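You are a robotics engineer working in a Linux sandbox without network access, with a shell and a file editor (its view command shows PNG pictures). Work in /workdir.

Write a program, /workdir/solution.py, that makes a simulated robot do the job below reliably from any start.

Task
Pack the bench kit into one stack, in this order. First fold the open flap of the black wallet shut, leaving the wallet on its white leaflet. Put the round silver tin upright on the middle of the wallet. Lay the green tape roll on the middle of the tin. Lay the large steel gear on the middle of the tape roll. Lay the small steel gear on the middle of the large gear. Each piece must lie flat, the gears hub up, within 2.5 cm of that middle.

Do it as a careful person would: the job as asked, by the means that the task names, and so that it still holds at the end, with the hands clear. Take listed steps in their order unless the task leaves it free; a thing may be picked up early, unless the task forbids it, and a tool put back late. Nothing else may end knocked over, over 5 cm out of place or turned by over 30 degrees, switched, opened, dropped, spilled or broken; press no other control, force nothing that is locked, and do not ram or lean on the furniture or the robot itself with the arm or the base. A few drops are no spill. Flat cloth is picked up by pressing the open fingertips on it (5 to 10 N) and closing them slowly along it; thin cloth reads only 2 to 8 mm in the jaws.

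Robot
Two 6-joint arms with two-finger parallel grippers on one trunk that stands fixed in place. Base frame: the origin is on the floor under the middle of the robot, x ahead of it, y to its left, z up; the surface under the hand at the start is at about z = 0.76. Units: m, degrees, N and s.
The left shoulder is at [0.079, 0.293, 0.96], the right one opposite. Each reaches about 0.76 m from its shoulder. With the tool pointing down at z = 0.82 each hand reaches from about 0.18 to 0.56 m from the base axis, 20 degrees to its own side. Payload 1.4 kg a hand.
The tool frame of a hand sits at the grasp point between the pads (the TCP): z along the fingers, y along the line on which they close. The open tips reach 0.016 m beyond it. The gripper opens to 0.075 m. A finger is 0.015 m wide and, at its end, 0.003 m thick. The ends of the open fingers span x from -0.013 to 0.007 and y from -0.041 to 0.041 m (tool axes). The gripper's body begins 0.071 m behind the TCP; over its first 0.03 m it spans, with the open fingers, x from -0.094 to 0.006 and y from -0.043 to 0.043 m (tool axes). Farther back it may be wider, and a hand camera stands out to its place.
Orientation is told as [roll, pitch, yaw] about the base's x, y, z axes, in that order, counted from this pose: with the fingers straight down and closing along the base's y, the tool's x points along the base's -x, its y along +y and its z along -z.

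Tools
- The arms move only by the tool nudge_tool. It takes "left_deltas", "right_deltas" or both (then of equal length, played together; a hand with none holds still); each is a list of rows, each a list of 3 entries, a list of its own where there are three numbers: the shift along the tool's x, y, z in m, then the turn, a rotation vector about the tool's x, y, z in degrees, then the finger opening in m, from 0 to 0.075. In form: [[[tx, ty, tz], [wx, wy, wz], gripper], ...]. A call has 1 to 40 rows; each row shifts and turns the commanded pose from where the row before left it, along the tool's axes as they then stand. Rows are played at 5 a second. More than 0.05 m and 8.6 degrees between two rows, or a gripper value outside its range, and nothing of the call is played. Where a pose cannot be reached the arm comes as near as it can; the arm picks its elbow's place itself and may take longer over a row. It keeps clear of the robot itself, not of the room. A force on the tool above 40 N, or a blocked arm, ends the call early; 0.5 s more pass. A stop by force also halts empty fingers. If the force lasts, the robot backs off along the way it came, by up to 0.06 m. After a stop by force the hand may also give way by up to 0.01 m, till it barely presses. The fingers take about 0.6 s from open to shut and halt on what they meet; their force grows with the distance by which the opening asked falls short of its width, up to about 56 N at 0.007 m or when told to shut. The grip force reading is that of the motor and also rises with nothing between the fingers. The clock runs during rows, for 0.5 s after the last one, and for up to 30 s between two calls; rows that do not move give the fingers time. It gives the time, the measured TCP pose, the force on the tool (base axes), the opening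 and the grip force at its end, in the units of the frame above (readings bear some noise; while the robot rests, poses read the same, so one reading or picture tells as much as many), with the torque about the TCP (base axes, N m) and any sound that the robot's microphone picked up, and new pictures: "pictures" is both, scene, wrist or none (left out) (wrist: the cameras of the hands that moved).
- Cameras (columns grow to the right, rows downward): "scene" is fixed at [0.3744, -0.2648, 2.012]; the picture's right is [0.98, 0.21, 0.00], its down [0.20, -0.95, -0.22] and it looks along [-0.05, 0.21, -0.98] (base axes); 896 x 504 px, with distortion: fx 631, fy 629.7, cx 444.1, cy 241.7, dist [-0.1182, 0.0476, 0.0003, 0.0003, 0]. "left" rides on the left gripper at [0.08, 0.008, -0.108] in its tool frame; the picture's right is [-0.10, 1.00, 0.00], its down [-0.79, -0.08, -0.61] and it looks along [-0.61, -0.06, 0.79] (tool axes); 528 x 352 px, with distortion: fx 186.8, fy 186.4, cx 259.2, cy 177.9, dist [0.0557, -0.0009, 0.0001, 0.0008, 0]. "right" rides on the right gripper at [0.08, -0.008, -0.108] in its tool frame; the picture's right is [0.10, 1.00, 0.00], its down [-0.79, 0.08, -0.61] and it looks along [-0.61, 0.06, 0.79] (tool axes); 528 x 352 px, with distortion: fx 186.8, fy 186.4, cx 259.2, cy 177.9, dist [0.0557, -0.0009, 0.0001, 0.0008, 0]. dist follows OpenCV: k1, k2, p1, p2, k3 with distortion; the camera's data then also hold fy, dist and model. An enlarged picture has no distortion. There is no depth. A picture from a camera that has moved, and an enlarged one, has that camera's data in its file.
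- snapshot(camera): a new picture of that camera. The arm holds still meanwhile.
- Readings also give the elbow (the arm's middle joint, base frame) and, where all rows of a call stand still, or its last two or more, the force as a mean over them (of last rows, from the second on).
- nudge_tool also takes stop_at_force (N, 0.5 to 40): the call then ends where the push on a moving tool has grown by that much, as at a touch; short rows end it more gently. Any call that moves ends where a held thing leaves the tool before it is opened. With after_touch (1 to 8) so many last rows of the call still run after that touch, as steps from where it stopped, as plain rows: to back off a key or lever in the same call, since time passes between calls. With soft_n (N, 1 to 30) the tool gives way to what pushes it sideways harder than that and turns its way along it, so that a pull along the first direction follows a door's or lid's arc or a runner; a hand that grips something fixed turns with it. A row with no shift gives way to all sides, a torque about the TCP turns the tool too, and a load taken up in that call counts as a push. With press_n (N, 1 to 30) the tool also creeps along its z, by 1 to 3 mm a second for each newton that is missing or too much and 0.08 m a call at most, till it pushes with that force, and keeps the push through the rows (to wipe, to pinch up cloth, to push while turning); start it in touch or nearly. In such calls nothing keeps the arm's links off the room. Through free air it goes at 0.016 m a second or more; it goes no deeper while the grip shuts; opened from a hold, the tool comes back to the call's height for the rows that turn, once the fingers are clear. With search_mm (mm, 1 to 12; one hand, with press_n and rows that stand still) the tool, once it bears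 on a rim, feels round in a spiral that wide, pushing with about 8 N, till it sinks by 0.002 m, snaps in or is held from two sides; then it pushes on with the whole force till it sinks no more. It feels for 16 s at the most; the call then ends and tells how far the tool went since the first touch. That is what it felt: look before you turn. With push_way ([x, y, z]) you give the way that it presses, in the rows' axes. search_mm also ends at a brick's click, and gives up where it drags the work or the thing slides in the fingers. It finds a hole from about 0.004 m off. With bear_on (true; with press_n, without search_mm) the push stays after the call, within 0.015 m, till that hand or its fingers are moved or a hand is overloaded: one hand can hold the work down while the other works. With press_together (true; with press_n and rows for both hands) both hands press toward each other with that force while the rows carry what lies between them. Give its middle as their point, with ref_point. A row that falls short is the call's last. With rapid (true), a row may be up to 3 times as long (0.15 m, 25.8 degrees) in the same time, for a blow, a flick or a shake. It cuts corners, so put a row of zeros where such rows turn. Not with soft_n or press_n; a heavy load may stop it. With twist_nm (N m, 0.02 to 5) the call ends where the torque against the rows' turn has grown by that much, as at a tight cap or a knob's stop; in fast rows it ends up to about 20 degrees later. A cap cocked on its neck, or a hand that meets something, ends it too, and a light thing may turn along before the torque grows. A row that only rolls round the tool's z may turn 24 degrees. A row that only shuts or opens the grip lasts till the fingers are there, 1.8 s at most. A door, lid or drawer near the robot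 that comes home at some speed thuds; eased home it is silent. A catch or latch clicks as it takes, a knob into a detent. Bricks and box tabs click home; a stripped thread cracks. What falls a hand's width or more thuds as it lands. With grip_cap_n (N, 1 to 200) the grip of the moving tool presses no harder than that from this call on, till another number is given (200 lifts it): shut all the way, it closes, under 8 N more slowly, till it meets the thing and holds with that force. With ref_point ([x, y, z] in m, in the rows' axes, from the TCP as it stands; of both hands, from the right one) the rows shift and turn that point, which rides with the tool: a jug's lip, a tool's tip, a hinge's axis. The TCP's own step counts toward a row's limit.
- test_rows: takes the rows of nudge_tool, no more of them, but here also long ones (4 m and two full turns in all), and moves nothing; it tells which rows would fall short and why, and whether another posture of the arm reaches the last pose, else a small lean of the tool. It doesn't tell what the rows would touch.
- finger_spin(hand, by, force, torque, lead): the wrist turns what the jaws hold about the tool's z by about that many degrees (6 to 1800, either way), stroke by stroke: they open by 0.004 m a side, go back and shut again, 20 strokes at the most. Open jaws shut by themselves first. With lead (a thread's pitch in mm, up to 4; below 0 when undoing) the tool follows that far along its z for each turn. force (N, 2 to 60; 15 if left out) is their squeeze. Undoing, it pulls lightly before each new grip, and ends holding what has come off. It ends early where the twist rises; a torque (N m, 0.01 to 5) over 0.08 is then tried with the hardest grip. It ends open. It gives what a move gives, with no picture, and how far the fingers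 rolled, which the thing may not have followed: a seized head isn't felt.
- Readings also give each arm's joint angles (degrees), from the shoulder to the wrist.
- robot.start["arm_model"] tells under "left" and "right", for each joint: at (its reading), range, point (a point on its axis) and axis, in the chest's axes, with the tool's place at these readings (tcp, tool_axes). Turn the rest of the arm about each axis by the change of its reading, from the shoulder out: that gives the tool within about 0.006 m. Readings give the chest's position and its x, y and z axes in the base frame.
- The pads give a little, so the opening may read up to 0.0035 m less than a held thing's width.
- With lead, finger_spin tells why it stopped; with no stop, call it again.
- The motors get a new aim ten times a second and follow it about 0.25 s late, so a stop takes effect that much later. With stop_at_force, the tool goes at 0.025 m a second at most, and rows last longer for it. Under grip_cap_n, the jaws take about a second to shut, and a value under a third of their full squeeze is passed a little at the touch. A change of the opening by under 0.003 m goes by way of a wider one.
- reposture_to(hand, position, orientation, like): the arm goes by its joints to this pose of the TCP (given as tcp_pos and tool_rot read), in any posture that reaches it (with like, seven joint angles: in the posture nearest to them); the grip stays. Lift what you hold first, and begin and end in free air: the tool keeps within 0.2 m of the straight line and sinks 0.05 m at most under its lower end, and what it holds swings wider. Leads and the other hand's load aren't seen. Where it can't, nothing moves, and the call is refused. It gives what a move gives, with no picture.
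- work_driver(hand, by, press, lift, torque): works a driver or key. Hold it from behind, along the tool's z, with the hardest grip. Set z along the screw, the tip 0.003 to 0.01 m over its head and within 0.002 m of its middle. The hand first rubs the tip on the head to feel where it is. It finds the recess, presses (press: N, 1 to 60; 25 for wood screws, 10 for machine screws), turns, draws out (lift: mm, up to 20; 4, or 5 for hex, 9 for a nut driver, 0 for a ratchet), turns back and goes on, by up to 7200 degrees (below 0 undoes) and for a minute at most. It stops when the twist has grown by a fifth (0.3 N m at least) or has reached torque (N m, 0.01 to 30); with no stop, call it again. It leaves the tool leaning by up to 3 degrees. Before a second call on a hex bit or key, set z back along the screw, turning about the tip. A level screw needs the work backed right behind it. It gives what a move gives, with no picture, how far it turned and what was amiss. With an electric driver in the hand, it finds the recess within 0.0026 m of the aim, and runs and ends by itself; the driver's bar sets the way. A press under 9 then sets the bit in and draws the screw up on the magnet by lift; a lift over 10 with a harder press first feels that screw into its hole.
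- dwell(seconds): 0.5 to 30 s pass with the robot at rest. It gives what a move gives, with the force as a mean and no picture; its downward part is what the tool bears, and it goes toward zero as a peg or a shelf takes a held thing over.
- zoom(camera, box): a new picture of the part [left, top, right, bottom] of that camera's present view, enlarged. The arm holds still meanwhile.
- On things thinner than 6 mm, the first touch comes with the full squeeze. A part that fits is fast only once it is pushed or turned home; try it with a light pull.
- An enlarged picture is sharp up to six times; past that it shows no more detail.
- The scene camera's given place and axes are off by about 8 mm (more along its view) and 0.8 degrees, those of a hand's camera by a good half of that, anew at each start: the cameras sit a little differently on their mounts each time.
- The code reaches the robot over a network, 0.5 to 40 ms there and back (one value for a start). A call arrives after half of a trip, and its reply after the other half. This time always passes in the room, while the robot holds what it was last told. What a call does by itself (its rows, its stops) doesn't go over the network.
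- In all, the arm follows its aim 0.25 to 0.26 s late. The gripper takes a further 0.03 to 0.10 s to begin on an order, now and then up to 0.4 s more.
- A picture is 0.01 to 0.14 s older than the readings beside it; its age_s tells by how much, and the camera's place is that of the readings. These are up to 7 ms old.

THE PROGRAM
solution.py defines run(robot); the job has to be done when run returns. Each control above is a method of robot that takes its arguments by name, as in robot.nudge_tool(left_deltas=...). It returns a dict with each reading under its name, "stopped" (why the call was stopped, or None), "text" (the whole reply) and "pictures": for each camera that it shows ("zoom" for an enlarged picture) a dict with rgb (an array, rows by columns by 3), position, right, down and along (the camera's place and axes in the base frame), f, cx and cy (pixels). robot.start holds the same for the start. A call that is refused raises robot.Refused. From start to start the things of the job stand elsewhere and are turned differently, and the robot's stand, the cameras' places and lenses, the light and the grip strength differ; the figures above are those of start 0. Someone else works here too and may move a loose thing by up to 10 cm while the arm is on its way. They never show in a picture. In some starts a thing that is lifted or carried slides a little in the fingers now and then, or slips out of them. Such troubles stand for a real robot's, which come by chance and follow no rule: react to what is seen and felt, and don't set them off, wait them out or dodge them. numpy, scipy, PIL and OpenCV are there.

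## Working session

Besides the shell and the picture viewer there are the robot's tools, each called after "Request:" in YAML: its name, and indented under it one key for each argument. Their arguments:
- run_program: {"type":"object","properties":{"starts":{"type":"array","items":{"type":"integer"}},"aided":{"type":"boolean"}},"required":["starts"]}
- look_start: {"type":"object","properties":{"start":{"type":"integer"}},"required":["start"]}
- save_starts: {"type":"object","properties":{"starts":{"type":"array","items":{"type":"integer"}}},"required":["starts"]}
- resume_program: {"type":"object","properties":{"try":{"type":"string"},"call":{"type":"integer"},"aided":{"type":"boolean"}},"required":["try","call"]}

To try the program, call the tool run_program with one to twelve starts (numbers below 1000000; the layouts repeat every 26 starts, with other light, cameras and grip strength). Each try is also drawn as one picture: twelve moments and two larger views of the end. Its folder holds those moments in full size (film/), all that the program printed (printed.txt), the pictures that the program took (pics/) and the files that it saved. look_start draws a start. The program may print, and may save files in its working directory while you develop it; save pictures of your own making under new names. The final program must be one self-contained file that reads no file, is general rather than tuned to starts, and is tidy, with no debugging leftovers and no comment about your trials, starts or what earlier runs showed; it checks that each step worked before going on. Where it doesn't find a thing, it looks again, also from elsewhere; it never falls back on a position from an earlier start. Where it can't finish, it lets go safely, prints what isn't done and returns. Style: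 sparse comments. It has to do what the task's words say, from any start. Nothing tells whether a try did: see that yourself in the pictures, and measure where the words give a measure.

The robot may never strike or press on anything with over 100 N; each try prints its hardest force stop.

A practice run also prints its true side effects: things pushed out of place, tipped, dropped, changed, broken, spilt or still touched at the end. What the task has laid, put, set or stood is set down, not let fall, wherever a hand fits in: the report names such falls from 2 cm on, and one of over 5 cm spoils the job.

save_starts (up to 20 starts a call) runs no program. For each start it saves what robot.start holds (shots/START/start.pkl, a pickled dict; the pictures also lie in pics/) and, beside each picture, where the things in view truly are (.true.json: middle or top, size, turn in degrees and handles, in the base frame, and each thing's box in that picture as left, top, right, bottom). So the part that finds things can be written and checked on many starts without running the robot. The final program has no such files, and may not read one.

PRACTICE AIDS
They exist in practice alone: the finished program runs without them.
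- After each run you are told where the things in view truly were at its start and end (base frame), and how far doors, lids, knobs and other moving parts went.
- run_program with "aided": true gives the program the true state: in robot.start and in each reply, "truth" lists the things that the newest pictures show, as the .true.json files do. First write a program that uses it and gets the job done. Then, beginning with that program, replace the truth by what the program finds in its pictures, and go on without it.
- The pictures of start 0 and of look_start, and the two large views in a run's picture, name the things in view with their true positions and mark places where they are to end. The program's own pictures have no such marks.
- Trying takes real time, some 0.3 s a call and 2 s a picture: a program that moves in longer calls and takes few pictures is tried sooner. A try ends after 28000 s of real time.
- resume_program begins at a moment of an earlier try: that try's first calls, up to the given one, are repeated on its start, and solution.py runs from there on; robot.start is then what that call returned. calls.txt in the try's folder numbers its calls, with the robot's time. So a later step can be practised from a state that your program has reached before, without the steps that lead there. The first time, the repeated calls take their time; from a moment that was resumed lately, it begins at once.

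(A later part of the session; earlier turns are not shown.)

```bash
cd /workdir && sed -n 620,1190p built.py
```

```text
def tool_axes(heading, tilt, spin=0.0):
    """Fingers pointing down, leaned by tilt toward the heading, then spun about themselves (degrees)."""
    return Rotation.from_euler("ZYZ", [heading, -tilt, spin], degrees=True).as_matrix() @ DOWN


def moved(pose, by):
    return Pose(pose.pos + by, pose.axes)


def cross(a, b):
    return np.array([a[1] * b[2] - a[2] * b[1], a[2] * b[0] - a[0] * b[2], a[0] * b[1] - a[1] * b[0]])


def angle_about(axis, a, b):
    return np.arctan2(axis @ cross(a, b), a @ b - (a @ axis) * (b @ axis))


def finger_points(side, width, step=0.004):
    points = []
    for z in np.arange(0.016, -0.067, -step):
        thick = np.interp(z, [-0.054, -0.014, 0.016], [0.026, 0.006, 0.0025])
        back = np.interp(z, [-0.052, -0.039, -0.012, 0.016], [-0.095, -0.06, -0.03, -0.004])
        for x in np.linspace(0.0065, back, 2 + int((0.0065 - back) / (2 * step))):
            points += [[x, side * (width / 2 + t), z] for t in (0, thick)]
    return np.array(points)


def box_points(low, high, step=0.025):
    grid = [np.linspace(a, b, 2 + int((b - a) / step)) for a, b in zip(low, high)]
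    return np.stack(np.meshgrid(*grid), -1).reshape(-1, 3)


BODY = np.vstack([box_points([-0.095, -0.043, -0.086], [0.006, 0.043, -0.066]),
                  box_points([-0.074, -0.029, -0.21], [-0.016, 0.029, -0.1], 0.03),
                  box_points([-0.01, 0, -0.125], [0.06, 0, -0.125])[::4],
                  box_points([0.071, -0.022, -0.138], [0.101, 0.022, -0.108], 0.05)])


def hand_points(width):
    return np.vstack([finger_points(-1, width, 0.008), finger_points(1, width, 0.008), BODY])


HULL = hand_points(OPEN)


class Chain:
    """Kinematics of an arm with a swivel, three parallel joints and a wrist of two crossing ones."""

    def __init__(self, start, side):
        model = start["arm_model"][side]
        chest = Pose(start["chest position"], np.array(start["chest axes"]).T)
        used = [i for i, axis in enumerate(model["axis"]) if np.linalg.norm(axis) > 0.5]
        self.zero = np.radians(model["at"])[used]
        self.low, self.high = np.radians(model["range"])[used].T
        points = chest.apply(np.array(model["point"])[used])
        axes = unit(np.array(model["axis"])[used] @ chest.axes.T)
        axes[1:4] = pitch = unit(axes[1] - axes[0] * (axes[0] @ axes[1]))
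        axes[4] = unit(axes[4] - pitch * (pitch @ axes[4]))
        axes[5] = unit(axes[5] - axes[4] * (axes[4] @ axes[5]))
        points[4:] = points[5] + axes[5] * (axes[5] @ (points[4] - points[5]))
        self.points, self.axes = points - np.outer((points - points[0]) @ pitch, pitch), axes
        tool = chest @ Pose(model["tcp"], np.array(model["tool_axes"]).T)
        self.tool = Pose(tool.pos, Rotation.from_matrix(tool.axes).as_matrix())

    def links(self, q):
        frames = [Pose([0, 0, 0])]
        for axis, point, angle in zip(self.axes, self.points, q - self.zero):
            spin = turn(axis * angle)
            frames.append(frames[-1] @ Pose(point - spin @ point, spin))
        return frames[1:]

    def forward(self, q):
        return self.links(q)[-1] @ self.tool

    def forearm(self, pose):
        """Points along the underside of the forearm and wrist."""
        frames = self.links(self.solve(pose)[0])
        elbow, cuff, wrist = (frames[i].apply(self.points[i]) for i in (2, 3, 4))
        line = np.vstack([np.linspace(elbow, cuff, 14), np.linspace(cuff, wrist, 5)]) - 0.03 * UP
        return np.vstack([line + side * frames[0].axes @ self.axes[1] for side in (-0.03, 0, 0.03)])

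    def solve(self, pose):
        """Joint angles for a pose, and the room left there (degrees to a limit, or mm of reach)."""
        foot, shoulder, elbow, cuff, wrist, _ = self.points
        swivel, pitch, _, _, yaw, roll = self.axes
        goal = pose.apply(self.tool.local(wrist)) - foot
        first = angle_about(swivel, wrist - foot, goal)
        back = turn(-first * swivel)
        rest = back @ pose.axes @ self.tool.axes.T
        total = angle_about(pitch, cross(pitch, roll), cross(pitch, rest @ roll))
        rest = turn(-total * pitch) @ rest
        fifth = angle_about(yaw, roll, rest @ roll)
        sixth = angle_about(roll, yaw, turn(-fifth * yaw) @ rest @ yaw)
        span = back @ goal + foot + turn(total * pitch) @ (cuff - wrist) - shoulder
        upper, lower = elbow - shoulder, cuff - elbow
        a, b, c = (np.sqrt(v @ v) for v in (upper, lower, span))
        bend = angle_about(pitch, upper, lower)
        third = np.sign(bend) * np.arccos(np.clip((c * c - a * a - b * b) / (2 * a * b), -1, 0.998)) - bend
        second = angle_about(pitch, upper + turn(third * pitch) @ lower, span)
        q = self.zero + [first, second, third, total - second - third, fifth, sixth]
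        q = (q + np.pi) % (2 * np.pi) - np.pi
        return q, min(np.degrees(np.minimum(q - self.low, self.high - q).min()), 700 * (a + b - c))

    def slopes(self, q):
        """How the tool's place changes with each joint's angle."""
        return np.array([self.forward(q + 1e-4 * e).pos - self.forward(q).pos for e in np.eye(6)]) / 1e-4

    def margin(self, *poses):
        return min(self.solve(pose)[1] for pose in poses)

    def sticking(self, q):
        """How far each joint's aim has to lead before it slips; for the shoulder that grows with the reach."""
        wrist = self.forward(q).apply(self.tool.local(self.points[4]))
        return STICK + [0, 0.035 * np.hypot(*(wrist - self.points[1])[:2]), 0, 0, 0, 0]


class Arm:
    def __init__(self, robot, side):
        self.robot, self.side, self.outward = robot, side, 1 if side == "left" else -1
        self.chain = Chain(robot.start, side)
        self.read(robot.start)
        self.aim, self.bias, self.axes, self.opening = self.q.copy(), np.zeros(3), self.pose.axes, OPEN
        self.mount, self.camera, self.lens = Pose([0, 0, 0]), None, None
        self.drift, self.other = np.zeros(3), None

    def read(self, reply):
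        side = self.side
        axes = Rotation.from_euler("xyz", reply[side + "_tool_rot"], degrees=True).as_matrix() @ DOWN
        self.pose = Pose(reply[side + "_tcp_pos"], axes)
        self.q = self.chain.solve(self.pose)[0]
        self.width, self.joints = reply[side + "_gripper_width"], reply[side + "_joint angles"]

    @property
    def here(self):
        """The tool's measured place, with the attitude that it was last given."""
        return Pose(self.pose.pos, self.axes)

    def heading(self, point):
        way = point - self.chain.points[0]
        return np.degrees(np.arctan2(way[1], way[0]))

    def rows(self, path):
        poses = [self.chain.forward(q) for q in (self.aim, *path)]
        steps = [a.inverse() @ b for a, b in zip(poses, poses[1:])]
        rows = [[step.pos.tolist(), np.degrees(turn_of(step.axes)).tolist(), float(self.opening)] for step in steps]
        return {self.side + "_deltas": rows}

    def play(self, path, **options):
        """Send one row for each set of joint angles."""
        path = np.clip(path, self.chain.low + 0.02, self.chain.high - 0.02)
        for first in range(0, len(path), 40):
            part = path[first:first + 40]
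            try:
                reply = self.robot.nudge_tool(**self.rows(part), **options)
            except self.robot.Refused as error:
                raise Failed(f"the {self.side} arm refused a move: {error}") from error
            self.read(reply)
            self.aim = part[-1]
            behind_aim = np.linalg.norm(self.chain.forward(self.aim).pos - self.pose.pos)
            if reply["stopped"] or "out of reach" in reply["text"] or behind_aim > 0.05:
                self.other.read(reply)
                for arm in (self, self.other):
                    arm.reset(arm.q)
                raise Failed(f"the {self.side} arm did not get through ({reply['stopped'] or 'held back'})")

    def reset(self, q):
        """Give a pose outright, since a stop leaves the robot's own aim unknown for both arms."""
        pose = self.chain.forward(q)
        angles = Rotation.from_matrix(pose.axes @ DOWN).as_euler("xyz", degrees=True)
        self.aim, self.axes, self.bias = q.copy(), pose.axes, np.zeros(3)
        with suppress(self.robot.Refused):
            self.read(self.robot.reposture_to(hand=self.side, position=pose.pos.tolist(),
                                              orientation=angles.tolist(), like=list(self.joints)))

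    def reaches(self, *poses):
        """Whether the arm can travel to the first pose and on through the others without meeting the robot."""
        goals = [self.chain.solve(pose)[0] for pose in poses]
        with suppress(self.robot.Refused):
            return "fall short" not in self.robot.test_rows(**self.rows(self.way_to(goals[0]) + goals[1:]))["text"]
        return True

    def between(self, goals, bend=0.2):
        """Joint angles in short enough steps from the present aim through the goals; bend limits the elbow's."""
        path, q = [], self.aim
        for goal in goals:
            poses = [self.chain.forward(q + (goal - q) * t) for t in np.linspace(0, 1, 5)]
            moves = [a.inverse() @ b for a, b in zip(poses, poses[1:])]
            size = max(max(np.linalg.norm(m.pos) / 0.04, np.linalg.norm(turn_of(m.axes)) / 0.13) for m in moves)
            count = int(np.ceil(max(1, 4 * size, abs(goal - q)[2] / bend)))
            path += [q + (goal - q) * (i + 1) / count for i in range(count)]
            q = goal
        return path

    def move(self, *poses, step=0.02, free=True, firm=False):
        """Straight lines through the poses, with the aim ahead by what the joints' friction takes up.

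        What a free move misses by is made up for in the following ones. In a firm move, a joint
        that already trails by more than its friction explains keeps that lead.
        """
        path, last, before = [], self.pose, self.q
        offset = self.chain.solve(moved(last, self.bias))[0] - before
        most = self.chain.sticking(before) + 0.02 * firm
        lead = np.clip(self.aim - before - offset, -most, most)
        kept = lead * firm
        for pose in poses:
            spin = turn_of(pose.axes @ last.axes.T)
            count = int(np.ceil(max(np.linalg.norm(pose.pos - last.pos) / step, np.linalg.norm(spin) / 0.1, 1)))
            for t in np.arange(1, count + 1) / count:
                stop = Pose(last.pos + t * (pose.pos - last.pos), turn(t * spin) @ last.axes)
                q, room = self.chain.solve(stop)
                if room < -4:
                    raise Failed(f"out of the {self.side} arm's reach")
                most = self.chain.sticking(q)
                ahead = np.clip(lead + (1 / CREEP - 1) * (q - before), np.minimum(-most, kept), np.maximum(most, kept))
                if abs(ahead - lead)[1] > 0.006:
                    path.append(before + offset + ahead)
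                offset = self.chain.solve(moved(stop, self.bias))[0] - q
                path.append(q + offset + ahead)
                before, lead = q, ahead
            last = pose
        self.play(self.between(path, 0.033))
        self.axes = self.axes if firm else last.axes
        if free:
            if room < 40 or np.linalg.norm(last.pos - self.pose.pos) > 0.005:
                self.rest()
            self.bias = np.clip(self.bias + 0.35 * np.clip(last.pos - self.pose.pos, -0.006, 0.006), -0.008, 0.008)

    def rest(self):
        """Let the arm stop swinging, so that its readings and its camera's pictures agree."""
        for _ in range(4):
            before = self.pose.pos
            self.read(self.robot.dwell(seconds=0.5))
            if np.linalg.norm(self.pose.pos - before) < 0.001:
                break

    def shift(self, by, **options):
        self.move(moved(self.here, by), **options)

    def nudge(self, pos, free=True, step=0.0045):
        """A short, slow correction that leaves the attitude as it is."""
        self.move(Pose(pos, self.pose.axes), step=step, free=free, firm=True)

    def settle(self, pos, level=0.001, height=0.002, tries=3):
        """Go to a place, correcting until the soft joints have brought the tool there."""
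        for _ in range(tries):
            miss = pos - self.pose.pos
            if np.hypot(*miss[:2]) < level and abs(miss[2]) < height:
                break
            self.nudge(pos)

    def follow(self, pose):
        """One short, slow step that may push something light."""
        self.move(pose, step=0.007, free=False)
        if np.linalg.norm(pose.pos - self.pose.pos) > 0.016:
            raise Failed(f"something is in the way of the {self.side} hand")

    def lower(self, pos, beyond=0.0, step=0.0045):
        """Sink to a place and that far beyond it; True if something stalls the tool on the way."""
        short = 0.0
        for _ in range(20):
            height = self.pose.pos[2]
            gap = height - pos[2]
            if gap + beyond < 0.0015:
                break
            sink = min(gap - 0.008, 0.02) if gap > 0.013 else min(gap + beyond, max(gap, 0.005))
            if short > 0.003:
                sink = min(sink, 0.004)
                self.press(sink)
            else:
                self.nudge(np.r_[pos[:2], height - sink], gap > 0.013, step)
            sunk = height - self.pose.pos[2]
            short = max(short + sink - sunk, 0) if sunk < 0.7 * sink else 0.0
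            if short > 0.009 and sunk < 0.4 * sink:
                return True
        return False

    def ease(self, pos, above):
        """Come to just above a place by turning few joints, which then slip one way only and keep the line.

        Swivel and wrist bring the tool onto the shoulder's arc through the place; the shoulder alone then lowers it.
        """
        turned, corrections = [0, 1, 3], 0
        for _ in range(24):
            miss, slopes = pos - self.pose.pos, self.chain.slopes(self.q)[turned]
            gap, turns = -miss[2], np.linalg.solve(slopes.T, miss)
            aside = turns * np.linalg.norm(slopes - np.outer(slopes[:, 2] / slopes[1, 2], slopes[1]), axis=1)
            if gap < above:
                break
            step = np.zeros(6)
            if gap > 0.008 and np.abs(aside).max() > 0.0012 and corrections < 6:
                corrections += 1
                step[turned] = turns * (np.abs(aside) > 0.0012) * np.minimum(0.7, 0.002 / np.maximum(np.abs(aside), 1e-6))
            else:
                step[1] = -np.interp(gap, [0.009, 0.02], [0.002, 0.006]) / slopes[1, 2]
            self.play([self.aim + step / 2, self.aim + step])

    def press(self, depth):
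        """Take up the joints' friction and sink the aim in the way that makes a blocked tool push straight down."""
        slope = self.chain.slopes(self.aim)[:, 2]
        most = self.chain.sticking(self.q) * (np.abs(slope) > 0.05)
        slack = -np.sign(slope) * most - np.clip(self.aim - self.q, -most, most)
        self.play([self.aim + slack - depth * slope / (slope @ slope)])

    def grip(self, opening, **options):
        self.opening = float(np.clip(opening, 0, OPEN))
        self.play([self.aim] * 2, **options)

    def drawn_in(self, pose):
        """The pose, moved toward or away from the shoulder as far as the reach demands."""
        inward = unit((self.chain.points[0] - pose.pos) * [1, 1, 0])
        poses = [moved(pose, back * inward) for back in (0, 0.01, 0.02, 0.04, 0.07, 0.1, -0.03, -0.06)]
        return max(poses, key=lambda p: min(self.chain.margin(p), 4))

    def raised(self, q):
        """The joint angles with the shoulder drawn back until the whole hand is clear of the bench's things."""
        while self.chain.forward(q).apply(HULL)[:, 2].min() < CLEAR and q[1] > self.chain.low[1] + 0.1:
            q = q - [0, 0.02, 0, 0, 0, 0]
        return q

    def back_off(self):
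        """Lift the fingers off whatever they touch and draw them back along themselves."""
        if self.pose.pos[2] < TABLE + 0.14:
            lifted = self.drawn_in(moved(self.here, 0.025 * UP))
            with suppress(Failed):
                self.move(lifted, self.drawn_in(moved(lifted, -0.06 * lifted.axes[:, 2])), free=False)

    def way_to(self, q):
        """Rise, cross high above the bench, drawn in if the way round is long, and sink to joint angles."""
        wide = abs(q[0] - self.aim[0]) > 0.7
        stops = [self.raised(self.aim), *(np.r_[a[0], PARK[1:]] for a in (self.aim, q) if wide), self.raised(q)]
        way = [self.raised(a + t * (b - a)) for a, b in zip(stops, stops[1:])
               for t in np.linspace(0, 1, 2 + int(np.abs(b - a).max() / 0.4))[1:]]
        return [stops[0], *way, q]

    def swing(self, q):
        self.play(self.between(self.way_to(q)))
        self.axes = self.chain.forward(q).axes

    @property
    def parked(self):
        return np.abs(self.aim - PARK).max() < 0.01

    def park(self):
        if not self.parked:
            self.swing(PARK)

    def withdraw(self):
        """Park, first swinging away from the other arm while rising."""
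        lifted = self.drawn_in(moved(self.here, 0.025 * UP))
        self.move(lifted, free=False)
        self.play(self.between([self.raised(self.aim - [0.3, 0, 0, 0, 0, 0])]))
        self.park()

    def travel(self, pose):
        """Go to a pose from anywhere; the way down is made in short steps, to notice a touch."""
        if self.chain.margin(pose) < 0:
            raise Failed(f"out of the {self.side} arm's reach")
        if self.parked:
            self.reset(PARK)
        above = self.chain.solve(self.drawn_in(moved(pose, 0.05 * UP)))[0]
        high = self.raised(above)
        self.swing(high)
        count = max(0, 1 + int((self.pose.pos[2] - pose.pos[2] - 0.05) / 0.04))
        for stop in [self.chain.forward(q) for q in np.linspace(high, above, count + 1)[1:]] + [pose]:
            self.move(stop)
            if np.linalg.norm(stop.pos - self.pose.pos) > 0.015:
                self.move(stop, step=0.007, free=False)
            if np.linalg.norm(stop.pos - self.pose.pos) > 0.02:
                raise Failed(f"something is in the way of the {self.side} arm")

    def carry(self, pose):
        """Round the shoulder to a pose, all the way at its height or the present one, whichever is greater."""
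        height = max(pose.pos[2], self.pose.pos[2])
        ends = [self.drawn_in(Pose([*p.pos[:2], height], p.axes)) for p in (self.here, pose)]
        first, last = (self.chain.solve(end)[0] for end in ends)
        count = 2 + int(np.linalg.norm(ends[1].pos - ends[0].pos) / 0.08)
        way = [self.chain.forward(q) for q in np.linspace(first, last, count)]
        self.move(*(Pose([*p.pos[:2], height], p.axes) for p in way), pose)

    def upright(self, points):
        """The least leaning attitude in which the tool comfortably reaches all points."""
        choices = [tool_axes(self.heading(points[0]), tilt) for tilt in range(15, 58, 3)]
        return max(choices, key=lambda axes: min(self.chain.margin(*(Pose(p, axes) for p in points)), 20))


class Ground:
    """Where the scene picture shows anything but bare bench; what is bulky or well off the work may be tall."""

    def __init__(self, view, wallet, spot):
        self.plan = Plan(view, np.array([0.45, 0.0, TABLE + 0.015]), 0.75, 0.003)
        sharp = np.log(self.plan.rgb.astype(np.float32) + 8)
        colour = blur(sharp, 1.0)
        slope, soft = (np.hypot(*(cv2.Sobel(image.mean(2), -1, a, 1 - a, scale=0.125) for a in (0, 1)))
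                       for image in (sharp, colour))
        x, y = np.meshgrid(*(self.plan.origin[:, None] + self.plan.step * np.arange(len(slope))))
        colour -= np.median(colour[(np.hypot(x - 0.45, y) < 0.24) & (slope < 0.02) & self.plan.valid], 0)
        self.busy = ((slope > 0.07) | (colour.mean(2) < -0.7) | (np.ptp(colour, axis=2) > 0.25)).astype(np.uint8)
        faint = self.busy | (soft > 0.028) | (blur(colour[..., 2] - colour[..., 0], 1.5) > 0.085)
        bulky = cv2.morphologyEx(faint, cv2.MORPH_OPEN, cv2.getStructuringElement(cv2.MORPH_ELLIPSE, (23, 23)))
        bulky[(x < 0.28) | (np.hypot(x, y) < 0.38)] = 0
        self.tall = self.without(self.busy.copy(), spot, 0.21, 0.035) + 1.5 * self.without(bulky, wallet, 0.23, 0.035)

    def without(self, cells, centre, radius, fade):
        """Wipe a disc from the cells and give the nearness to those that are left."""
        cell = (centre[:2] - self.plan.origin) / self.plan.step
        cv2.circle(cells, (int(cell[0]), int(cell[1])), int(radius / self.plan.step), 0, -1)
        return np.exp(-(cv2.distanceTransform(1 - cells, cv2.DIST_L2, 3) * self.plan.step / fade) ** 2)

    def clear(self, centre, radius):
        self.near = self.without(self.busy, centre, radius, 0.015)

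    def risk(self, points):
        """Grows with the cluttered area that the points are over, the more the lower they are."""
        points = points[np.argsort(points[:, 2])]
        points = points[np.unique(np.floor(points[:, :2] / 0.015) @ [1, 1000], return_index=True)[1]]
        cells, height = (points[:, :2] - self.plan.origin) / self.plan.step, points[:, 2] - TABLE
        low = np.interp(height, [0.01, 0.025, 0.04, 0.06, 0.075, 0.2], [4, 1.5, 0.6, 0.45, 0.05, 0])
        high = np.interp(height, [0.2, 0.24], [0.5, 0])
        return float(sample(self.near, cells) @ low + sample(self.tall, cells) @ high)


def flap_gap(points):
    """Distance of points, given in the flap's frame, from the flap."""
    half = np.array([LENGTH / 2, HALF_WIDTH, THICK / 2])
    return np.linalg.norm(np.maximum(np.abs(points - half * [1, 0, 1]) - half, 0), axis=-1).min()


class Stroke:
    """One way to bring the lower of two open fingers behind the flap; poses are in the hinge's frame."""
    fingers = {side: finger_points(side, OPEN) for side in (-1, 1)}

    def __init__(self, arm, axes, across, radius):
        self.arm, self.axes, self.across, self.radius = arm, axes, across, radius
        lower = -1 if axes[2, 1] > 0 else 1
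        self.tip = np.array([0.001, lower * OPEN / 2, 0.016])
        self.finger = self.fingers[lower]
        self.rest = np.vstack([self.fingers[-lower][::5], BODY])

    def at(self, angle, inward=0.0):
        """The hand's pose when the finger just touches the flap at that angle; its score is the tip's gap."""
        flap, spot = flap_frame(angle), np.array([self.radius - inward, self.across, 0])
        local = (self.finger - self.tip) @ self.axes.T @ flap.axes + spot
        gap = -local[(local[:, 0] < LENGTH) & (np.abs(local[:, 1]) < HALF_WIDTH), 2].min()
        return Pose(flap.apply(spot + (THICK + gap) * UP) - self.axes @ self.tip, self.axes, gap)

    def entry(self, angle):
        """The poses just outside the flap's outline and under the flap."""
        flap, under = flap_frame(angle), self.at(angle + 4)
        way = flap.axes @ unit(self.axes[:, 2] @ flap.axes * [1, 1, 0])
        for back in np.arange(0.02, 0.12, 0.005):
            outside = Pose(under.pos - back * way, self.axes)
            finger = outside.apply(self.finger)
            if min(flap_gap(flap.local(finger + rise * UP)) for rise in np.arange(0, 0.05, 0.01)) > 0.008:
                break
        return outside, under


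def strokes(arms, hinge, angle, ground, wanted):
    """Ways to fold the flap, the safest first; wanted is the room that the joints should have."""
    found = []
    angles = np.linspace(angle, 10, 6)
    spins = (-112, -90, -70, -57, -45, 45, 57, 70, 90, 112)
    spots = ((-0.031, 0.092), (-0.031, 0.075), (-0.022, 0.086), (0, 0.086), (0.022, 0.086), (0.031, 0.075), (0.031, 0.092))
    for arm, turned, tilt, spin in product(arms, range(-80, 81, 10), (46, 54, 62, 69, 75), spins):
        axes = hinge.axes.T @ tool_axes(arm.heading(hinge.pos) + turned, tilt, spin)
        for across, radius in spots:
            stroke = Stroke(arm, axes, across, radius)
            first = stroke.at(angle)
            if first.score > 0.022 or arm.chain.margin(hinge @ first) < 2:
                continue
            poses = [stroke.at(a) for a in angles]
            hold = min(HALF_WIDTH - abs(across), LENGTH - radius)
            slant = max(pose.score for pose in poses[:4]) / hold
            gap = min(flap_gap(flap_frame(a).local(pose.apply(stroke.rest))) for a, pose in zip(angles, poses))
            if slant > 2.2 or gap < 0.008:
                continue
            entry = [hinge @ pose for pose in stroke.entry(angle)]
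            room = arm.chain.margin(*entry, *(hinge @ pose for pose in poses))
            cloud = np.vstack([pose.apply(HULL) for pose in entry] + [arm.chain.forearm(pose) for pose in entry])
            low = min(cloud[:, 2].min(), (hinge @ poses[-1]).apply(HULL)[:, 2].min()) - TABLE
            if room > 2 and low > 0.007:
                stroke.room = room
                stroke.cost = (20 * slant ** 2 + 1000 * (0.022 - hold) + 500 * max(0, 0.02 - gap)
                               + ground.risk(cloud) + 700 * max(0, 0.03 - low)
                               + np.interp(room, [2, 10, 16], [25, 5, 0]) + 10 * max(0, wanted - room))
                found.append(stroke)
    return sorted(found, key=lambda stroke: stroke.cost)


class Pinch:
    """One way to take the flap's edge between the fingers and turn it; poses are in the hinge's frame."""

    def __init__(self, arm, slant, side, until):
        way = np.array([np.cos(slant), np.sin(slant), 0])
        axes = np.c_[np.cross(way, side * UP), side * UP, -way]
        self.arm, self.until = arm, until
        self.grip = Pose([0.078, 0, THICK / 2] + way * [0.02, 0.032, 0], axes)

    def at(self, angle):
        return flap_frame(angle) @ self.grip

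    def entry(self, angle):
        """The poses just clear of the flap and astride it."""
        astride = self.at(angle)
        return moved(astride, -0.05 * astride.axes[:, 2]), astride


def plan_pinch(arm, hinge, angle, ground):
    """The safest pinch for a flap at that angle, or None."""
    plans = []
    for slant, side, until in product(np.radians(range(-75, 76, 15)), (-1, 1), (30, 40, 50)):
        pinch = Pinch(arm, slant, side, until)
        poses = [hinge @ pose for a in np.linspace(angle + 4, until, 4) for pose in pinch.entry(a)]
        cloud = np.vstack([pose.apply(HULL) for pose in poses])
        room, low = arm.chain.margin(*poses), cloud[:, 2].min() - TABLE
        if room > 4 and low > 0.025:
            plans.append((ground.risk(cloud) + max(0, 15 - room) + 400 * max(0, 0.045 - low) + 0.4 * until, pinch))
    return min(plans, key=lambda plan: plan[0], default=(0, None))[1]


def holds(arm, hinge, ground):
    """Poses, in the hinge's frame, in which shut fingers press the wallet's base down."""
    found, points = [], hand_points(0)
    outward = np.cross(UP, hinge.pos - arm.chain.points[0]) * arm.outward
    way_out = (UP + unit(outward)) @ hinge.axes
    for turned, tilt, spin in product(range(-75, 76, 15), (15, 28, 40, 52), (-90, -45, 0, 45, 90)):
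        axes = hinge.axes.T @ tool_axes(arm.heading(hinge.pos) + turned, tilt, spin)
        for across in (-0.018, 0, 0.018):
            pose = Pose([-0.084, across, 0] - 0.016 * axes[:, 2], axes)
            placed = hinge @ pose
            room = arm.chain.margin(placed, Pose(placed.pos + 0.04 * UP, placed.axes))
            if room > 4 and (placed.apply(BODY)[:, 2] > TABLE + 0.03).all():
                pose.cloud = pose.apply(points)
                pose.leaving = np.vstack([pose.cloud[::3] + 0.025 * UP + t * way_out for t in (0, 0.04, 0.08, 0.12)])
                pose.score = (ground.risk(hinge.apply(pose.cloud)) + max(0, 12 - room) + 0.15 * max(0, 36 - room)
                              + 0.05 * tilt + 100 * abs(across))
                found.append(pose)
    return sorted(found, key=lambda pose: pose.score)


def plan_fold(arms, hinge, angle, ground, room):
    """A stroke, a hold for the other hand (or None) and the angle down to which that can stay."""
    plans = []
    angles = np.r_[angle, np.arange(120, 59, -15)]
    options = strokes(arms, hinge, angle, ground, room)
    for arm, other in (arms, arms[::-1]):
        mine = [stroke for stroke in options if stroke.arm is arm][:25]
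        plans += [(stroke.cost + 60, stroke, None, angle) for stroke in mine[:1]]
        presses = holds(other, hinge, ground) if mine else []
        for hold in presses:
            hold.free = np.array([flap_gap(flap_frame(a).local(hold.cloud)) for a in angles]) > 0.015
        for stroke in mine:
            trees = [cKDTree(stroke.at(a).apply(HULL)) for a in angles]
            for hold in presses:
                least = stroke.cost + hold.score
                if least >= min(plan[0] for plan in plans):
                    break
                until = None
                for a, tree, free in zip(angles, trees, hold.free):
                    if not free or tree.query(hold.cloud, distance_upper_bound=0.03)[0].min() < 0.03:
                        break
                    if min(tree.query(hold.leaving)[0].min(), flap_gap(flap_frame(a).local(hold.leaving)) + 0.015) > 0.03:
                        until = a
                if until is not None and until <= 105:
                    plans.append((least + 0.4 * (until - 60), stroke, hold, until))
    if not plans:
        raise Failed("no hand can get behind the wallet's flap")
    return min(plans, key=lambda plan: plan[0])[1:]
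```

```bash
cd /workdir && sed -n 1190,1560p built.py
```

```text
def viewpoint(arm, pose, hinge, angle, hold, ground):
    """A pose near the given one, in much the same posture, from which the hand's camera sees the wallet well."""
    shape, points = Wallet(angle), HULL[::3]
    rims = [hinge.apply(slab.apply(shape.rim[::6, :3])) for slab in shape.slabs]
    holder = hold and cKDTree(hinge.apply(hold.cloud))
    sideways, pitch = unit(pose.axes[:, 0] * [1, 1, 0]), unit(np.cross(UP, pose.axes[:, 2]))
    spin = np.sign(arm.chain.solve(pose)[0][5]) * pose.axes[:, 2]
    choices = []
    for dip, roll in product((0, 0.2, 0.4), (0, 0.35, 0.7)):
        axes = turn(dip * pitch) @ turn(roll * spin) @ pose.axes
        lowest = (points @ axes[2]).min() + pose.pos[2]
        for up, back, aside in product((0, 0.03, 0.06), (0.02, 0.06, 0.1, 0.14), (-0.04, 0, 0.04, 0.08)):
            pos = pose.pos + max(TABLE + 0.095 + up - lowest, 0.03) * UP + aside * sideways + back * np.cross(UP, pitch)
            place, shown = Pose(pos, axes), []
            camera = place @ arm.camera
            for rim in rims:
                x, y, z = camera.local(rim).T
                shown.append(((np.abs(x) < 1.1 * z) & (y > -0.74 * z) & (y < 0)).mean())
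            sight = unit(rims[1].mean(0) - camera.pos)
            facing = abs(sight @ hinge.axes @ shape.slabs[1].axes[:, 2])
            worth = (2 * sum(shown) + min(facing, 0.4) + min(-sight[2], 0.4) - 2.5 * np.linalg.norm(pos - pose.pos)
                     - 0.8 * dip - 0.3 * roll - 0.02 * ground.risk(place.apply(BODY)))
            choices.append((worth, place))
    for _, place in sorted(choices, key=lambda choice: -choice[0]):
        if arm.chain.margin(place) > 3 and not (hold and holder.query(place.apply(points))[0].min() < 0.04):
            return place
    raise Failed("there is no place from which to look at the flap")


ANY_ANGLE, WIDE_OPEN = range(0, 176, 8), range(96, 176, 8)
SCENE_SPREAD = [0.02, 0.02, 0.001, 0.001, 0.001, 0.2, 0.2]
HAND_SPREAD = [0.04, 0.04, 0.03, 0.08, 0.08, 0.1, 0.2]
AGAIN_SPREAD = [0.003, 0.003, 0.0015, 0.008, 0.008, 0.02, 0.2]
SURE = {TIN: 0.76, TAPE: 0.7, LARGE: 0.36, SMALL: 0.36}
GOOD = {TIN: 0.74, TAPE: 0.78, LARGE: 0.58, SMALL: 0.6}
STACKED = {TIN: 0.6, TAPE: 0.7, LARGE: 0.5, SMALL: 0.645}
SEAT = MIDDLE - [0.004, 0, 0]
OFF_CENTRE = {TIN: 0.02, TAPE: 0.018, LARGE: 0.015, SMALL: 0.0075}


class Sight:
    """A thing as one hand saw it, and the turn that corrects that hand's reading of its own attitude."""

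    def __init__(self, arm, seen, axes):
        self.skew, self.score = axes @ seen.axes.T, seen.score
        self.pose = Pose(arm.pose.pos + self.skew @ (seen.pos - arm.pose.pos), axes)

    def expected(self, arm):
        """How the thing should look from where the hand is now."""
        return Pose(arm.pose.pos + self.skew.T @ (self.pose.pos - arm.pose.pos), self.skew.T @ self.pose.axes)

    def command(self, pose):
        return Pose(pose.pos, self.skew.T @ pose.axes)

    def at(self, local):
        return self.command(self.pose @ local)


def level_sight(arm, seen):
    """A sight of something that lies level, unless it leans by more than the hand can be wrong."""
    lean = righting(seen.axes[:, 2], UP)
    return Sight(arm, seen, turn(lean * (np.linalg.norm(lean) < 0.15)) @ seen.axes)


def at_height(point, view, height):
    """The point slid along the line of sight, along which the scene camera tells little."""
    return view.pos + (point - view.pos) * (height - view.pos[2]) / (point[2] - view.pos[2])


def grounded(point, view):
    """The point on the bench, unless it clearly lies higher."""
    return point if point[2] > TABLE + 0.013 else at_height(point, view, TABLE)


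class Eyes:
    """Finds the things of the job with the scene camera and the hands' cameras."""

    def __init__(self, robot, arms):
        self.robot, self.arms = robot, arms
        self.scene = self.close_up = self.wallet = None
        self.places = {}

    def picture(self, camera):
        return View(self.robot.snapshot(camera=camera)["pictures"][camera])

    def zoom(self, camera, view, points, margin):
        """An enlarged picture of the points, with a margin (m) around them."""
        points = np.atleast_2d(points)
        uv, pad = view.project(points), margin / np.maximum(view.pixel(points), 1e-5)[:, None]
        low, high = np.maximum((uv - pad).min(0), 0), np.minimum((uv + pad).max(0), view.size)
        reach = np.clip(((high - low) / view.size).max(), 0.15, 0.99) * view.size / 2
        centre = np.clip((low + high) / 2, reach, view.size - reach - 1)
        box = [int(v) for v in (*(centre - reach), *(centre + reach))]
        near = View(self.robot.zoom(camera=camera, box=box)["pictures"]["zoom"])
        near.tint = view.tint if camera == "scene" else near.tint
        return near

    def hand_view(self, arm, points, margin):
        """An enlarged picture from a hand, with its camera's true place and with the fingers masked."""
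        lens = arm.pose @ arm.camera
        arm.lens.pos, arm.lens.axes = lens.pos, lens.axes
        view = self.zoom(arm.side, arm.lens, points, margin)
        camera = arm.pose @ arm.mount @ arm.pose.inverse() @ Pose(view.pos, view.axes)
        view.pos, view.axes = camera.pos, camera.axes
        view.cover(*(arm.pose.apply(finger_points(side, arm.width, 0.008)) for side in (-1, 1)))
        return view

    def calibrate(self, arm):
        """Find where the fingers truly are in the hand's camera, against another background if need be."""
        for swivel in (0.4, 0.8, 0):
            arm.lens = self.picture(arm.side)
            arm.camera = arm.pose.inverse() @ Pose(arm.lens.pos, arm.lens.axes)
            fingers = locate_fingers(self.zoom(arm.side, arm.lens, arm.pose.pos, 0.06), arm.pose, arm.width)
            if fingers.score > 0.8:
                arm.mount = fingers.inverse() @ arm.pose
                arm.park()
                return
            arm.swing(PARK + [swivel, 0, 0, 0, 0, 0])
        raise Failed(f"the {arm.side} hand's camera does not show its fingers clearly")

    def park(self):
        for arm in sorted(self.arms, key=lambda arm: -arm.pose.pos[2]):
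            arm.park()

    def survey(self):
        self.park()
        self.scene = self.picture("scene")
        return self.scene

    def lookouts(self):
        """Views of the bench from the hands, for what the scene camera does not show."""
        for arm, heading in product(self.arms, (-40, -5, 30)):
            heading *= arm.outward
            way = np.array([np.cos(np.radians(heading)), np.sin(np.radians(heading)), 0])
            spot = np.r_[arm.chain.points[0][:2], TABLE] + 0.44 * way
            axes = tool_axes(heading, 12)
            arm.travel(Pose(spot - 0.255 * axes[:, 2], axes))
            yield spot, self.hand_view(arm, spot, 0.13)
            if heading in (30, -30):
                arm.park()

    def best_wallet(self, view, guesses, angles):
        """The best fit; a wallet that the stack may hide in part is known by being near its last place."""
        last = self.wallet
        if last:
            guesses = [guess for guess in guesses
                       if guess.axes[:, 0] @ last.axes[:, 0] > 0.6 and np.linalg.norm(guess.pos - last.pos) < 0.18]
        fits = [fit_wallet(view, guess, angles, 0.016, SCENE_SPREAD, 3) for guess in guesses]
        near = [pose for pose in fits if len(angles) == 1 and pose.score > 0.48 and np.linalg.norm(pose.pos - last.pos) < 0.09]
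        if near:
            return max(near, key=lambda pose: pose.score)
        fits = [pose for pose in fits if pose.score > 0.55 and on_paper(pose, view) > 0.45]
        return max(fits, key=lambda pose: pose.merit + 2 * on_paper(pose, view), default=None)

    def find_wallet(self, angles):
        """The pose of the wallet's hinge on the bench, with the flap's angle."""
        scene, last = self.survey(), self.wallet
        best = self.best_wallet(scene, [last] if last else wallet_guesses(scene, 3), angles)
        if best is None or last and best.score < 0.85:
            guesses = [best] * (best is not None) + wallet_guesses(scene, 8)
            if len(angles) == 1:
                guesses += [last @ Pose(MIDDLE + [0, slide, 0], turn(spin * UP)) @ Pose(-MIDDLE)
                            for slide, spin in product((-0.05, -0.025, 0.025, 0.05), (-0.25, 0, 0.25))]
            best = self.best_wallet(scene, guesses, angles) or best
        if best is None:
            found = (self.best_wallet(view, wallet_guesses(view, 3), angles) for _, view in self.lookouts())
            best = next(filter(None, found), None)
            scene = self.survey()
        if best is None:
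            raise Failed("the wallet was not found")
        ends = best.apply(np.array([[-0.06, 0, 0], [0.06 if max(angles) > 90 else -0.05, 0, 0.03]]))
        self.close_up = self.zoom("scene", scene, ends, 0.085)
        closer = fit_wallet(self.close_up, Pose([*best.pos[:2], TABLE + PIVOT], best.axes), angles, 0.01, SCENE_SPREAD)
        best = closer if closer.score > 0.6 else best
        level = turn(righting(best.axes[:, 2], UP)) @ best.axes
        self.wallet = Pose([*best.pos[:2], TABLE + PIVOT], level, best.score)
        self.wallet.angle = best.angle
        return self.wallet

    def see_wallet(self, arm, guess, angles, within, view=None):
        if view is None:
            slabs = [slab for angle in (angles[0], angles[-1], np.mean(angles)) for slab in Wallet(angle).slabs]
            view = self.hand_view(arm, guess.apply(np.vstack([slab.apply(Wallet.rim[::9, :3]) for slab in slabs])), 0.035)
        seen = fit_wallet(view, guess, angles, within, *((HAND_SPREAD, 60) if within > 0.01 else (AGAIN_SPREAD, 8)))
        sight = Sight(arm, seen, self.wallet.axes)
        sight.angle = seen.angle
        return sight

    def inspect_wallet(self, arm, angles):
        """Take a hand's camera to the wallet and look at all of it."""
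        guess = moved(self.wallet, arm.drift)
        middle = guess.apply(MIDDLE * (self.wallet.angle < 100))
        for distance, turned in ((0.17, 0), (0.2, 25)):
            choices = [tool_axes(arm.heading(middle) + turned * arm.outward, tilt) for tilt in range(15, 60, 5)]
            poses = [Pose(middle - distance * axes[:, 2] + 0.01 * UP, axes) for axes in choices]
            arm.travel(max(poses, key=lambda pose: min(arm.chain.margin(pose), 6)))
            sight = self.see_wallet(arm, guess, angles, 0.05)
            if sight.score > 0.6:
                break
        else:
            raise Failed("the wallet is not where it was seen")
        if sight.score > 0.85 and not 10 < sight.angle < 100:
            arm.drift = (sight.pose.pos - self.wallet.pos) * [1, 1, 0]
        return sight

    def find(self, piece):
        """Where a piece stands; the hands have to be out of the way."""
        centres = [np.array([x, y, TABLE]) for x in (0.36, 0.57) for y in np.arange(-0.42, 0.64, 0.21)]
        centres.sort(key=lambda centre: np.linalg.norm(centre - self.wallet.pos * [0.7, 1, 1]))
        doubtful = []
        for centre in [self.places[piece]] + centres if piece in self.places else centres:
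            tile = self.zoom("scene", self.scene, centre, 0.185)
            for other in PIECES:
                if other is piece or other not in self.places:
                    for pose in sightings(other, tile, tile.middle(), 0.36):
                        if pose.score > SURE[other]:
                            self.places[other] = grounded(pose.pos, tile)
                            if other is piece:
                                return self.places[piece]
                            break
                        doubtful += [pose] * (other is piece)
        doubtful.sort(key=lambda pose: -pose.score)
        closer = ((pose.pos, self.zoom("scene", self.scene, pose.pos, 0.07), 0.04) for pose in doubtful[:4])
        for centre, view, half in chain(closer, ((spot, view, 0.2) for spot, view in self.lookouts())):
            poses = [pose for rise in (0, 0.02) for pose in sightings(piece, view, centre + rise * UP, half + piece.radius)]
            best = max(poses, key=lambda pose: pose.score, default=Pose(centre))
            if best.score > SURE[piece]:
                self.places[piece] = grounded(best.pos, view)
                return self.places[piece]
        raise Failed(f"the {piece.name} was not found")

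    def see(self, arm, piece, guess, within, view=None):
        """A piece's pose as the hand's camera shows it, or None; it looks harder if the first fit is poor."""
        if view is None:
            view = self.hand_view(arm, guess.pos + piece.face / 2 * UP, piece.radius + within + 0.004)
        rough = within > 0.01
        seen = locate(piece, view, guess, within, *((0.08, 0.014, 12) if rough else (0.024, 0.008, 5)))
        if seen.score < GOOD[piece]:
            wider = locate(piece, view, guess, max(within, 0.016), 0.3, 0.024 if rough else 0.012, 12)
            seen = wider if wider.score > seen.score + 0.04 else seen
        return seen if seen.score > GOOD[piece] - (0.03 if rough else 0.1) else None

    def count_stacked(self, most):
        """How many pieces lie properly on the wallet, the seat for the next, and that one's place if it is near."""
        middle = self.find_wallet([0]).apply(MIDDLE)
        view, stray = self.close_up, None
        for count in range(most, 0, -1):
            piece = PIECES[count - 1]
            floor = middle + sum(lower.height for lower in PIECES[:count - 1]) * UP
            top = locate(piece, view, Pose(floor), 0.035, 0.02, 0.008)
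            foot = at_height(top.pos, view, floor[2])
            if top.score < STACKED[piece]:
                stray = None
                continue
            view.cover(*map(top.apply, piece.hulls))
            under = middle
            if count > 1:
                below = PIECES[count - 2]
                under = locate(below, view, Pose(floor - below.height * UP), 0.03, 0.02, 0.008)
                under = at_height(under.pos, view, floor[2] - below.height)
            if np.hypot(*(foot - under)[:2]) < OFF_CENTRE[piece]:
                return count, foot + piece.height * UP, stray
            stray = foot
        return 0, self.wallet.apply(SEAT), stray


STEEP = 112
CORNER = np.array([0.0065, 0, 0.0155])
TIP_GAP = {TIN: 0.008, TAPE: 0.004, LARGE: 0.0012, SMALL: 0.0012}
CRAMPED = [3, 12, 24, 34], [22, 8, 2.5, 0]
TRIM = {TIN: 0, TAPE: 0.006, LARGE: 0.0025, SMALL: 0}


def around(angle):
    """The angles that a flap may have by now; it rises when the base is pressed down."""
    return angle + np.arange(-28, 8, 7)


def grip_pose(piece, foot, heading, tilt):
    """The hand's pose for holding a piece that stands at foot."""
    axes = tool_axes(heading, tilt)
    pos = foot - axes @ [-0.002, 0, 0.008 if piece.teeth else 0.002]
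    return Pose([*pos[:2], foot[2] + TIP_GAP[piece] - (axes @ CORNER)[2]], axes)


def forward_of(pose):
    return unit(np.cross(pose.axes[:, 1], UP))


def lookout(grip):
    """Where the hand's camera has a good view of what is to be gripped."""
    return moved(grip, 0.075 * UP - 0.02 * forward_of(grip))


def plan_grip(arms, piece, foot, seat, ground, failed):
    """The arm, heading and tilts for taking a piece from its foot to a seat without tipping it, or None."""
    plans = []
    for arm, tilt in product(arms, range(6, 49, 3)):
        farthest = seat + arm.drift + 0.01 * unit((seat - arm.chain.points[0]) * [1, 1, 0])
        ends = {extra: grip_pose(piece, farthest, arm.heading(seat), tilt + extra) for extra in (0, 2, 4, 6, 9)}
        rooms = {extra: arm.chain.margin(end, moved(end, 0.02 * UP)) for extra, end in ends.items()}
        for turned in range(-60, 61, 15) if max(rooms.values()) > 3 else ():
            heading = arm.heading(foot) + turned
            start = grip_pose(piece, foot, heading, tilt)
            near = arm.chain.margin(*(moved(start, arm.drift + up * UP) for up in (0, 0.04)))
            if near > 3:
                cloud = [start.apply(HULL), arm.chain.forearm(start)]
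                cloud += [cloud[0] - 0.035 * forward_of(start)] * (piece is TIN)
                outward = turned * arm.outward < 0
                cost = (ground.risk(np.vstack(cloud)) + np.interp(tilt, [6, 24, 39, 48], [3.6, 0, 3, 8])
                        + abs(turned) * (0.3 if outward else 0.1)
                        + 3 * sum(other is arm and abs(way - heading) < 10 for other, way in failed))
                plans += [(cost + 3 * extra + np.interp(min(near, far), *CRAMPED), arm, heading, tilt, extra)
                          for extra, far in rooms.items() if far > 3]
    blocked = set()
    for _, arm, heading, tilt, extra in sorted(plans, key=lambda plan: plan[0]):
        if (arm, heading, tilt) not in blocked:
            grip = grip_pose(piece, foot + arm.drift - [0.012, 0, 0.003], heading, tilt)
            back = forward_of(grip) * (-0.035 if piece is TIN else 0)
            if arm.reaches(arm.drawn_in(lookout(grip)), arm.drawn_in(moved(grip, back)), arm.drawn_in(grip)):
                return arm, heading, tilt, tilt + extra
            blocked |= {(arm, heading, more) for more in range(tilt, 49)}
    return None


def free_spot(arms, piece, places, ground):
    """A bare spot between known places on the bench that both hands reach well."""
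    patch = box_points([-1, -1, 0], [1, 1, 0], 0.25) * (piece.radius + 0.025)
    spots = [np.r_[(a + t * (b - a))[:2], TABLE] for a, b in product(places, repeat=2) for t in (0, 0.25, 0.5)]
    return min(spots, key=lambda spot: ground.risk(spot + patch)
               + 300 * sum(abs(np.linalg.norm((spot - arm.chain.points[0])[:2]) - 0.45) for arm in arms))


class Folding:
    """Shuts the wallet: one hand pins its base while a finger of the other swings the flap over.

    A steep flap pushes an unpinned wallet along, so a hand on its own takes it the rest of the way in a pinch.
    """

    def __init__(self, eyes):
        self.eyes, self.arms = eyes, eyes.arms
        self.home, self.restored, self.room = None, 0, 0

    def run(self):
        angles, pressed, trouble = WIDE_OPEN, False, "it did not stay shut"
        for _ in range(11):
            try:
                wallet = self.eyes.find_wallet(angles)
                arm = min(self.arms, key=lambda arm: np.linalg.norm(wallet.pos - arm.chain.points[0]))
                sight = self.eyes.inspect_wallet(arm, angles)
                if sight.angle > 55:
                    self.home, angles, pressed = self.home or wallet, ANY_ANGLE, False
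                    self.fold(arm, sight)
                elif sight.angle > (10 if pressed else 4):
                    self.press(arm, sight)
                    pressed = True
                elif not self.restore(arm, sight):
                    return
            except Failed as error:
                trouble = error
                for arm in self.arms:
                    arm.back_off()
        raise Failed(f"folding the wallet did not work: {trouble}")

    def fold(self, first, sight):
        wallet, angle = self.eyes.wallet, sight.angle
        hinge = Pose([*sight.pose.pos[:2], wallet.pos[2]], wallet.axes)
        ground = Ground(self.eyes.scene, wallet.pos, wallet.pos)
        for x, radius in ((-0.08, 0.075), (-0.04, 0.075), (0, 0.055), (-0.055 * np.cos(np.radians(angle)), 0.05)):
            ground.clear(wallet.apply(np.array([x, 0, 0])), radius)
```

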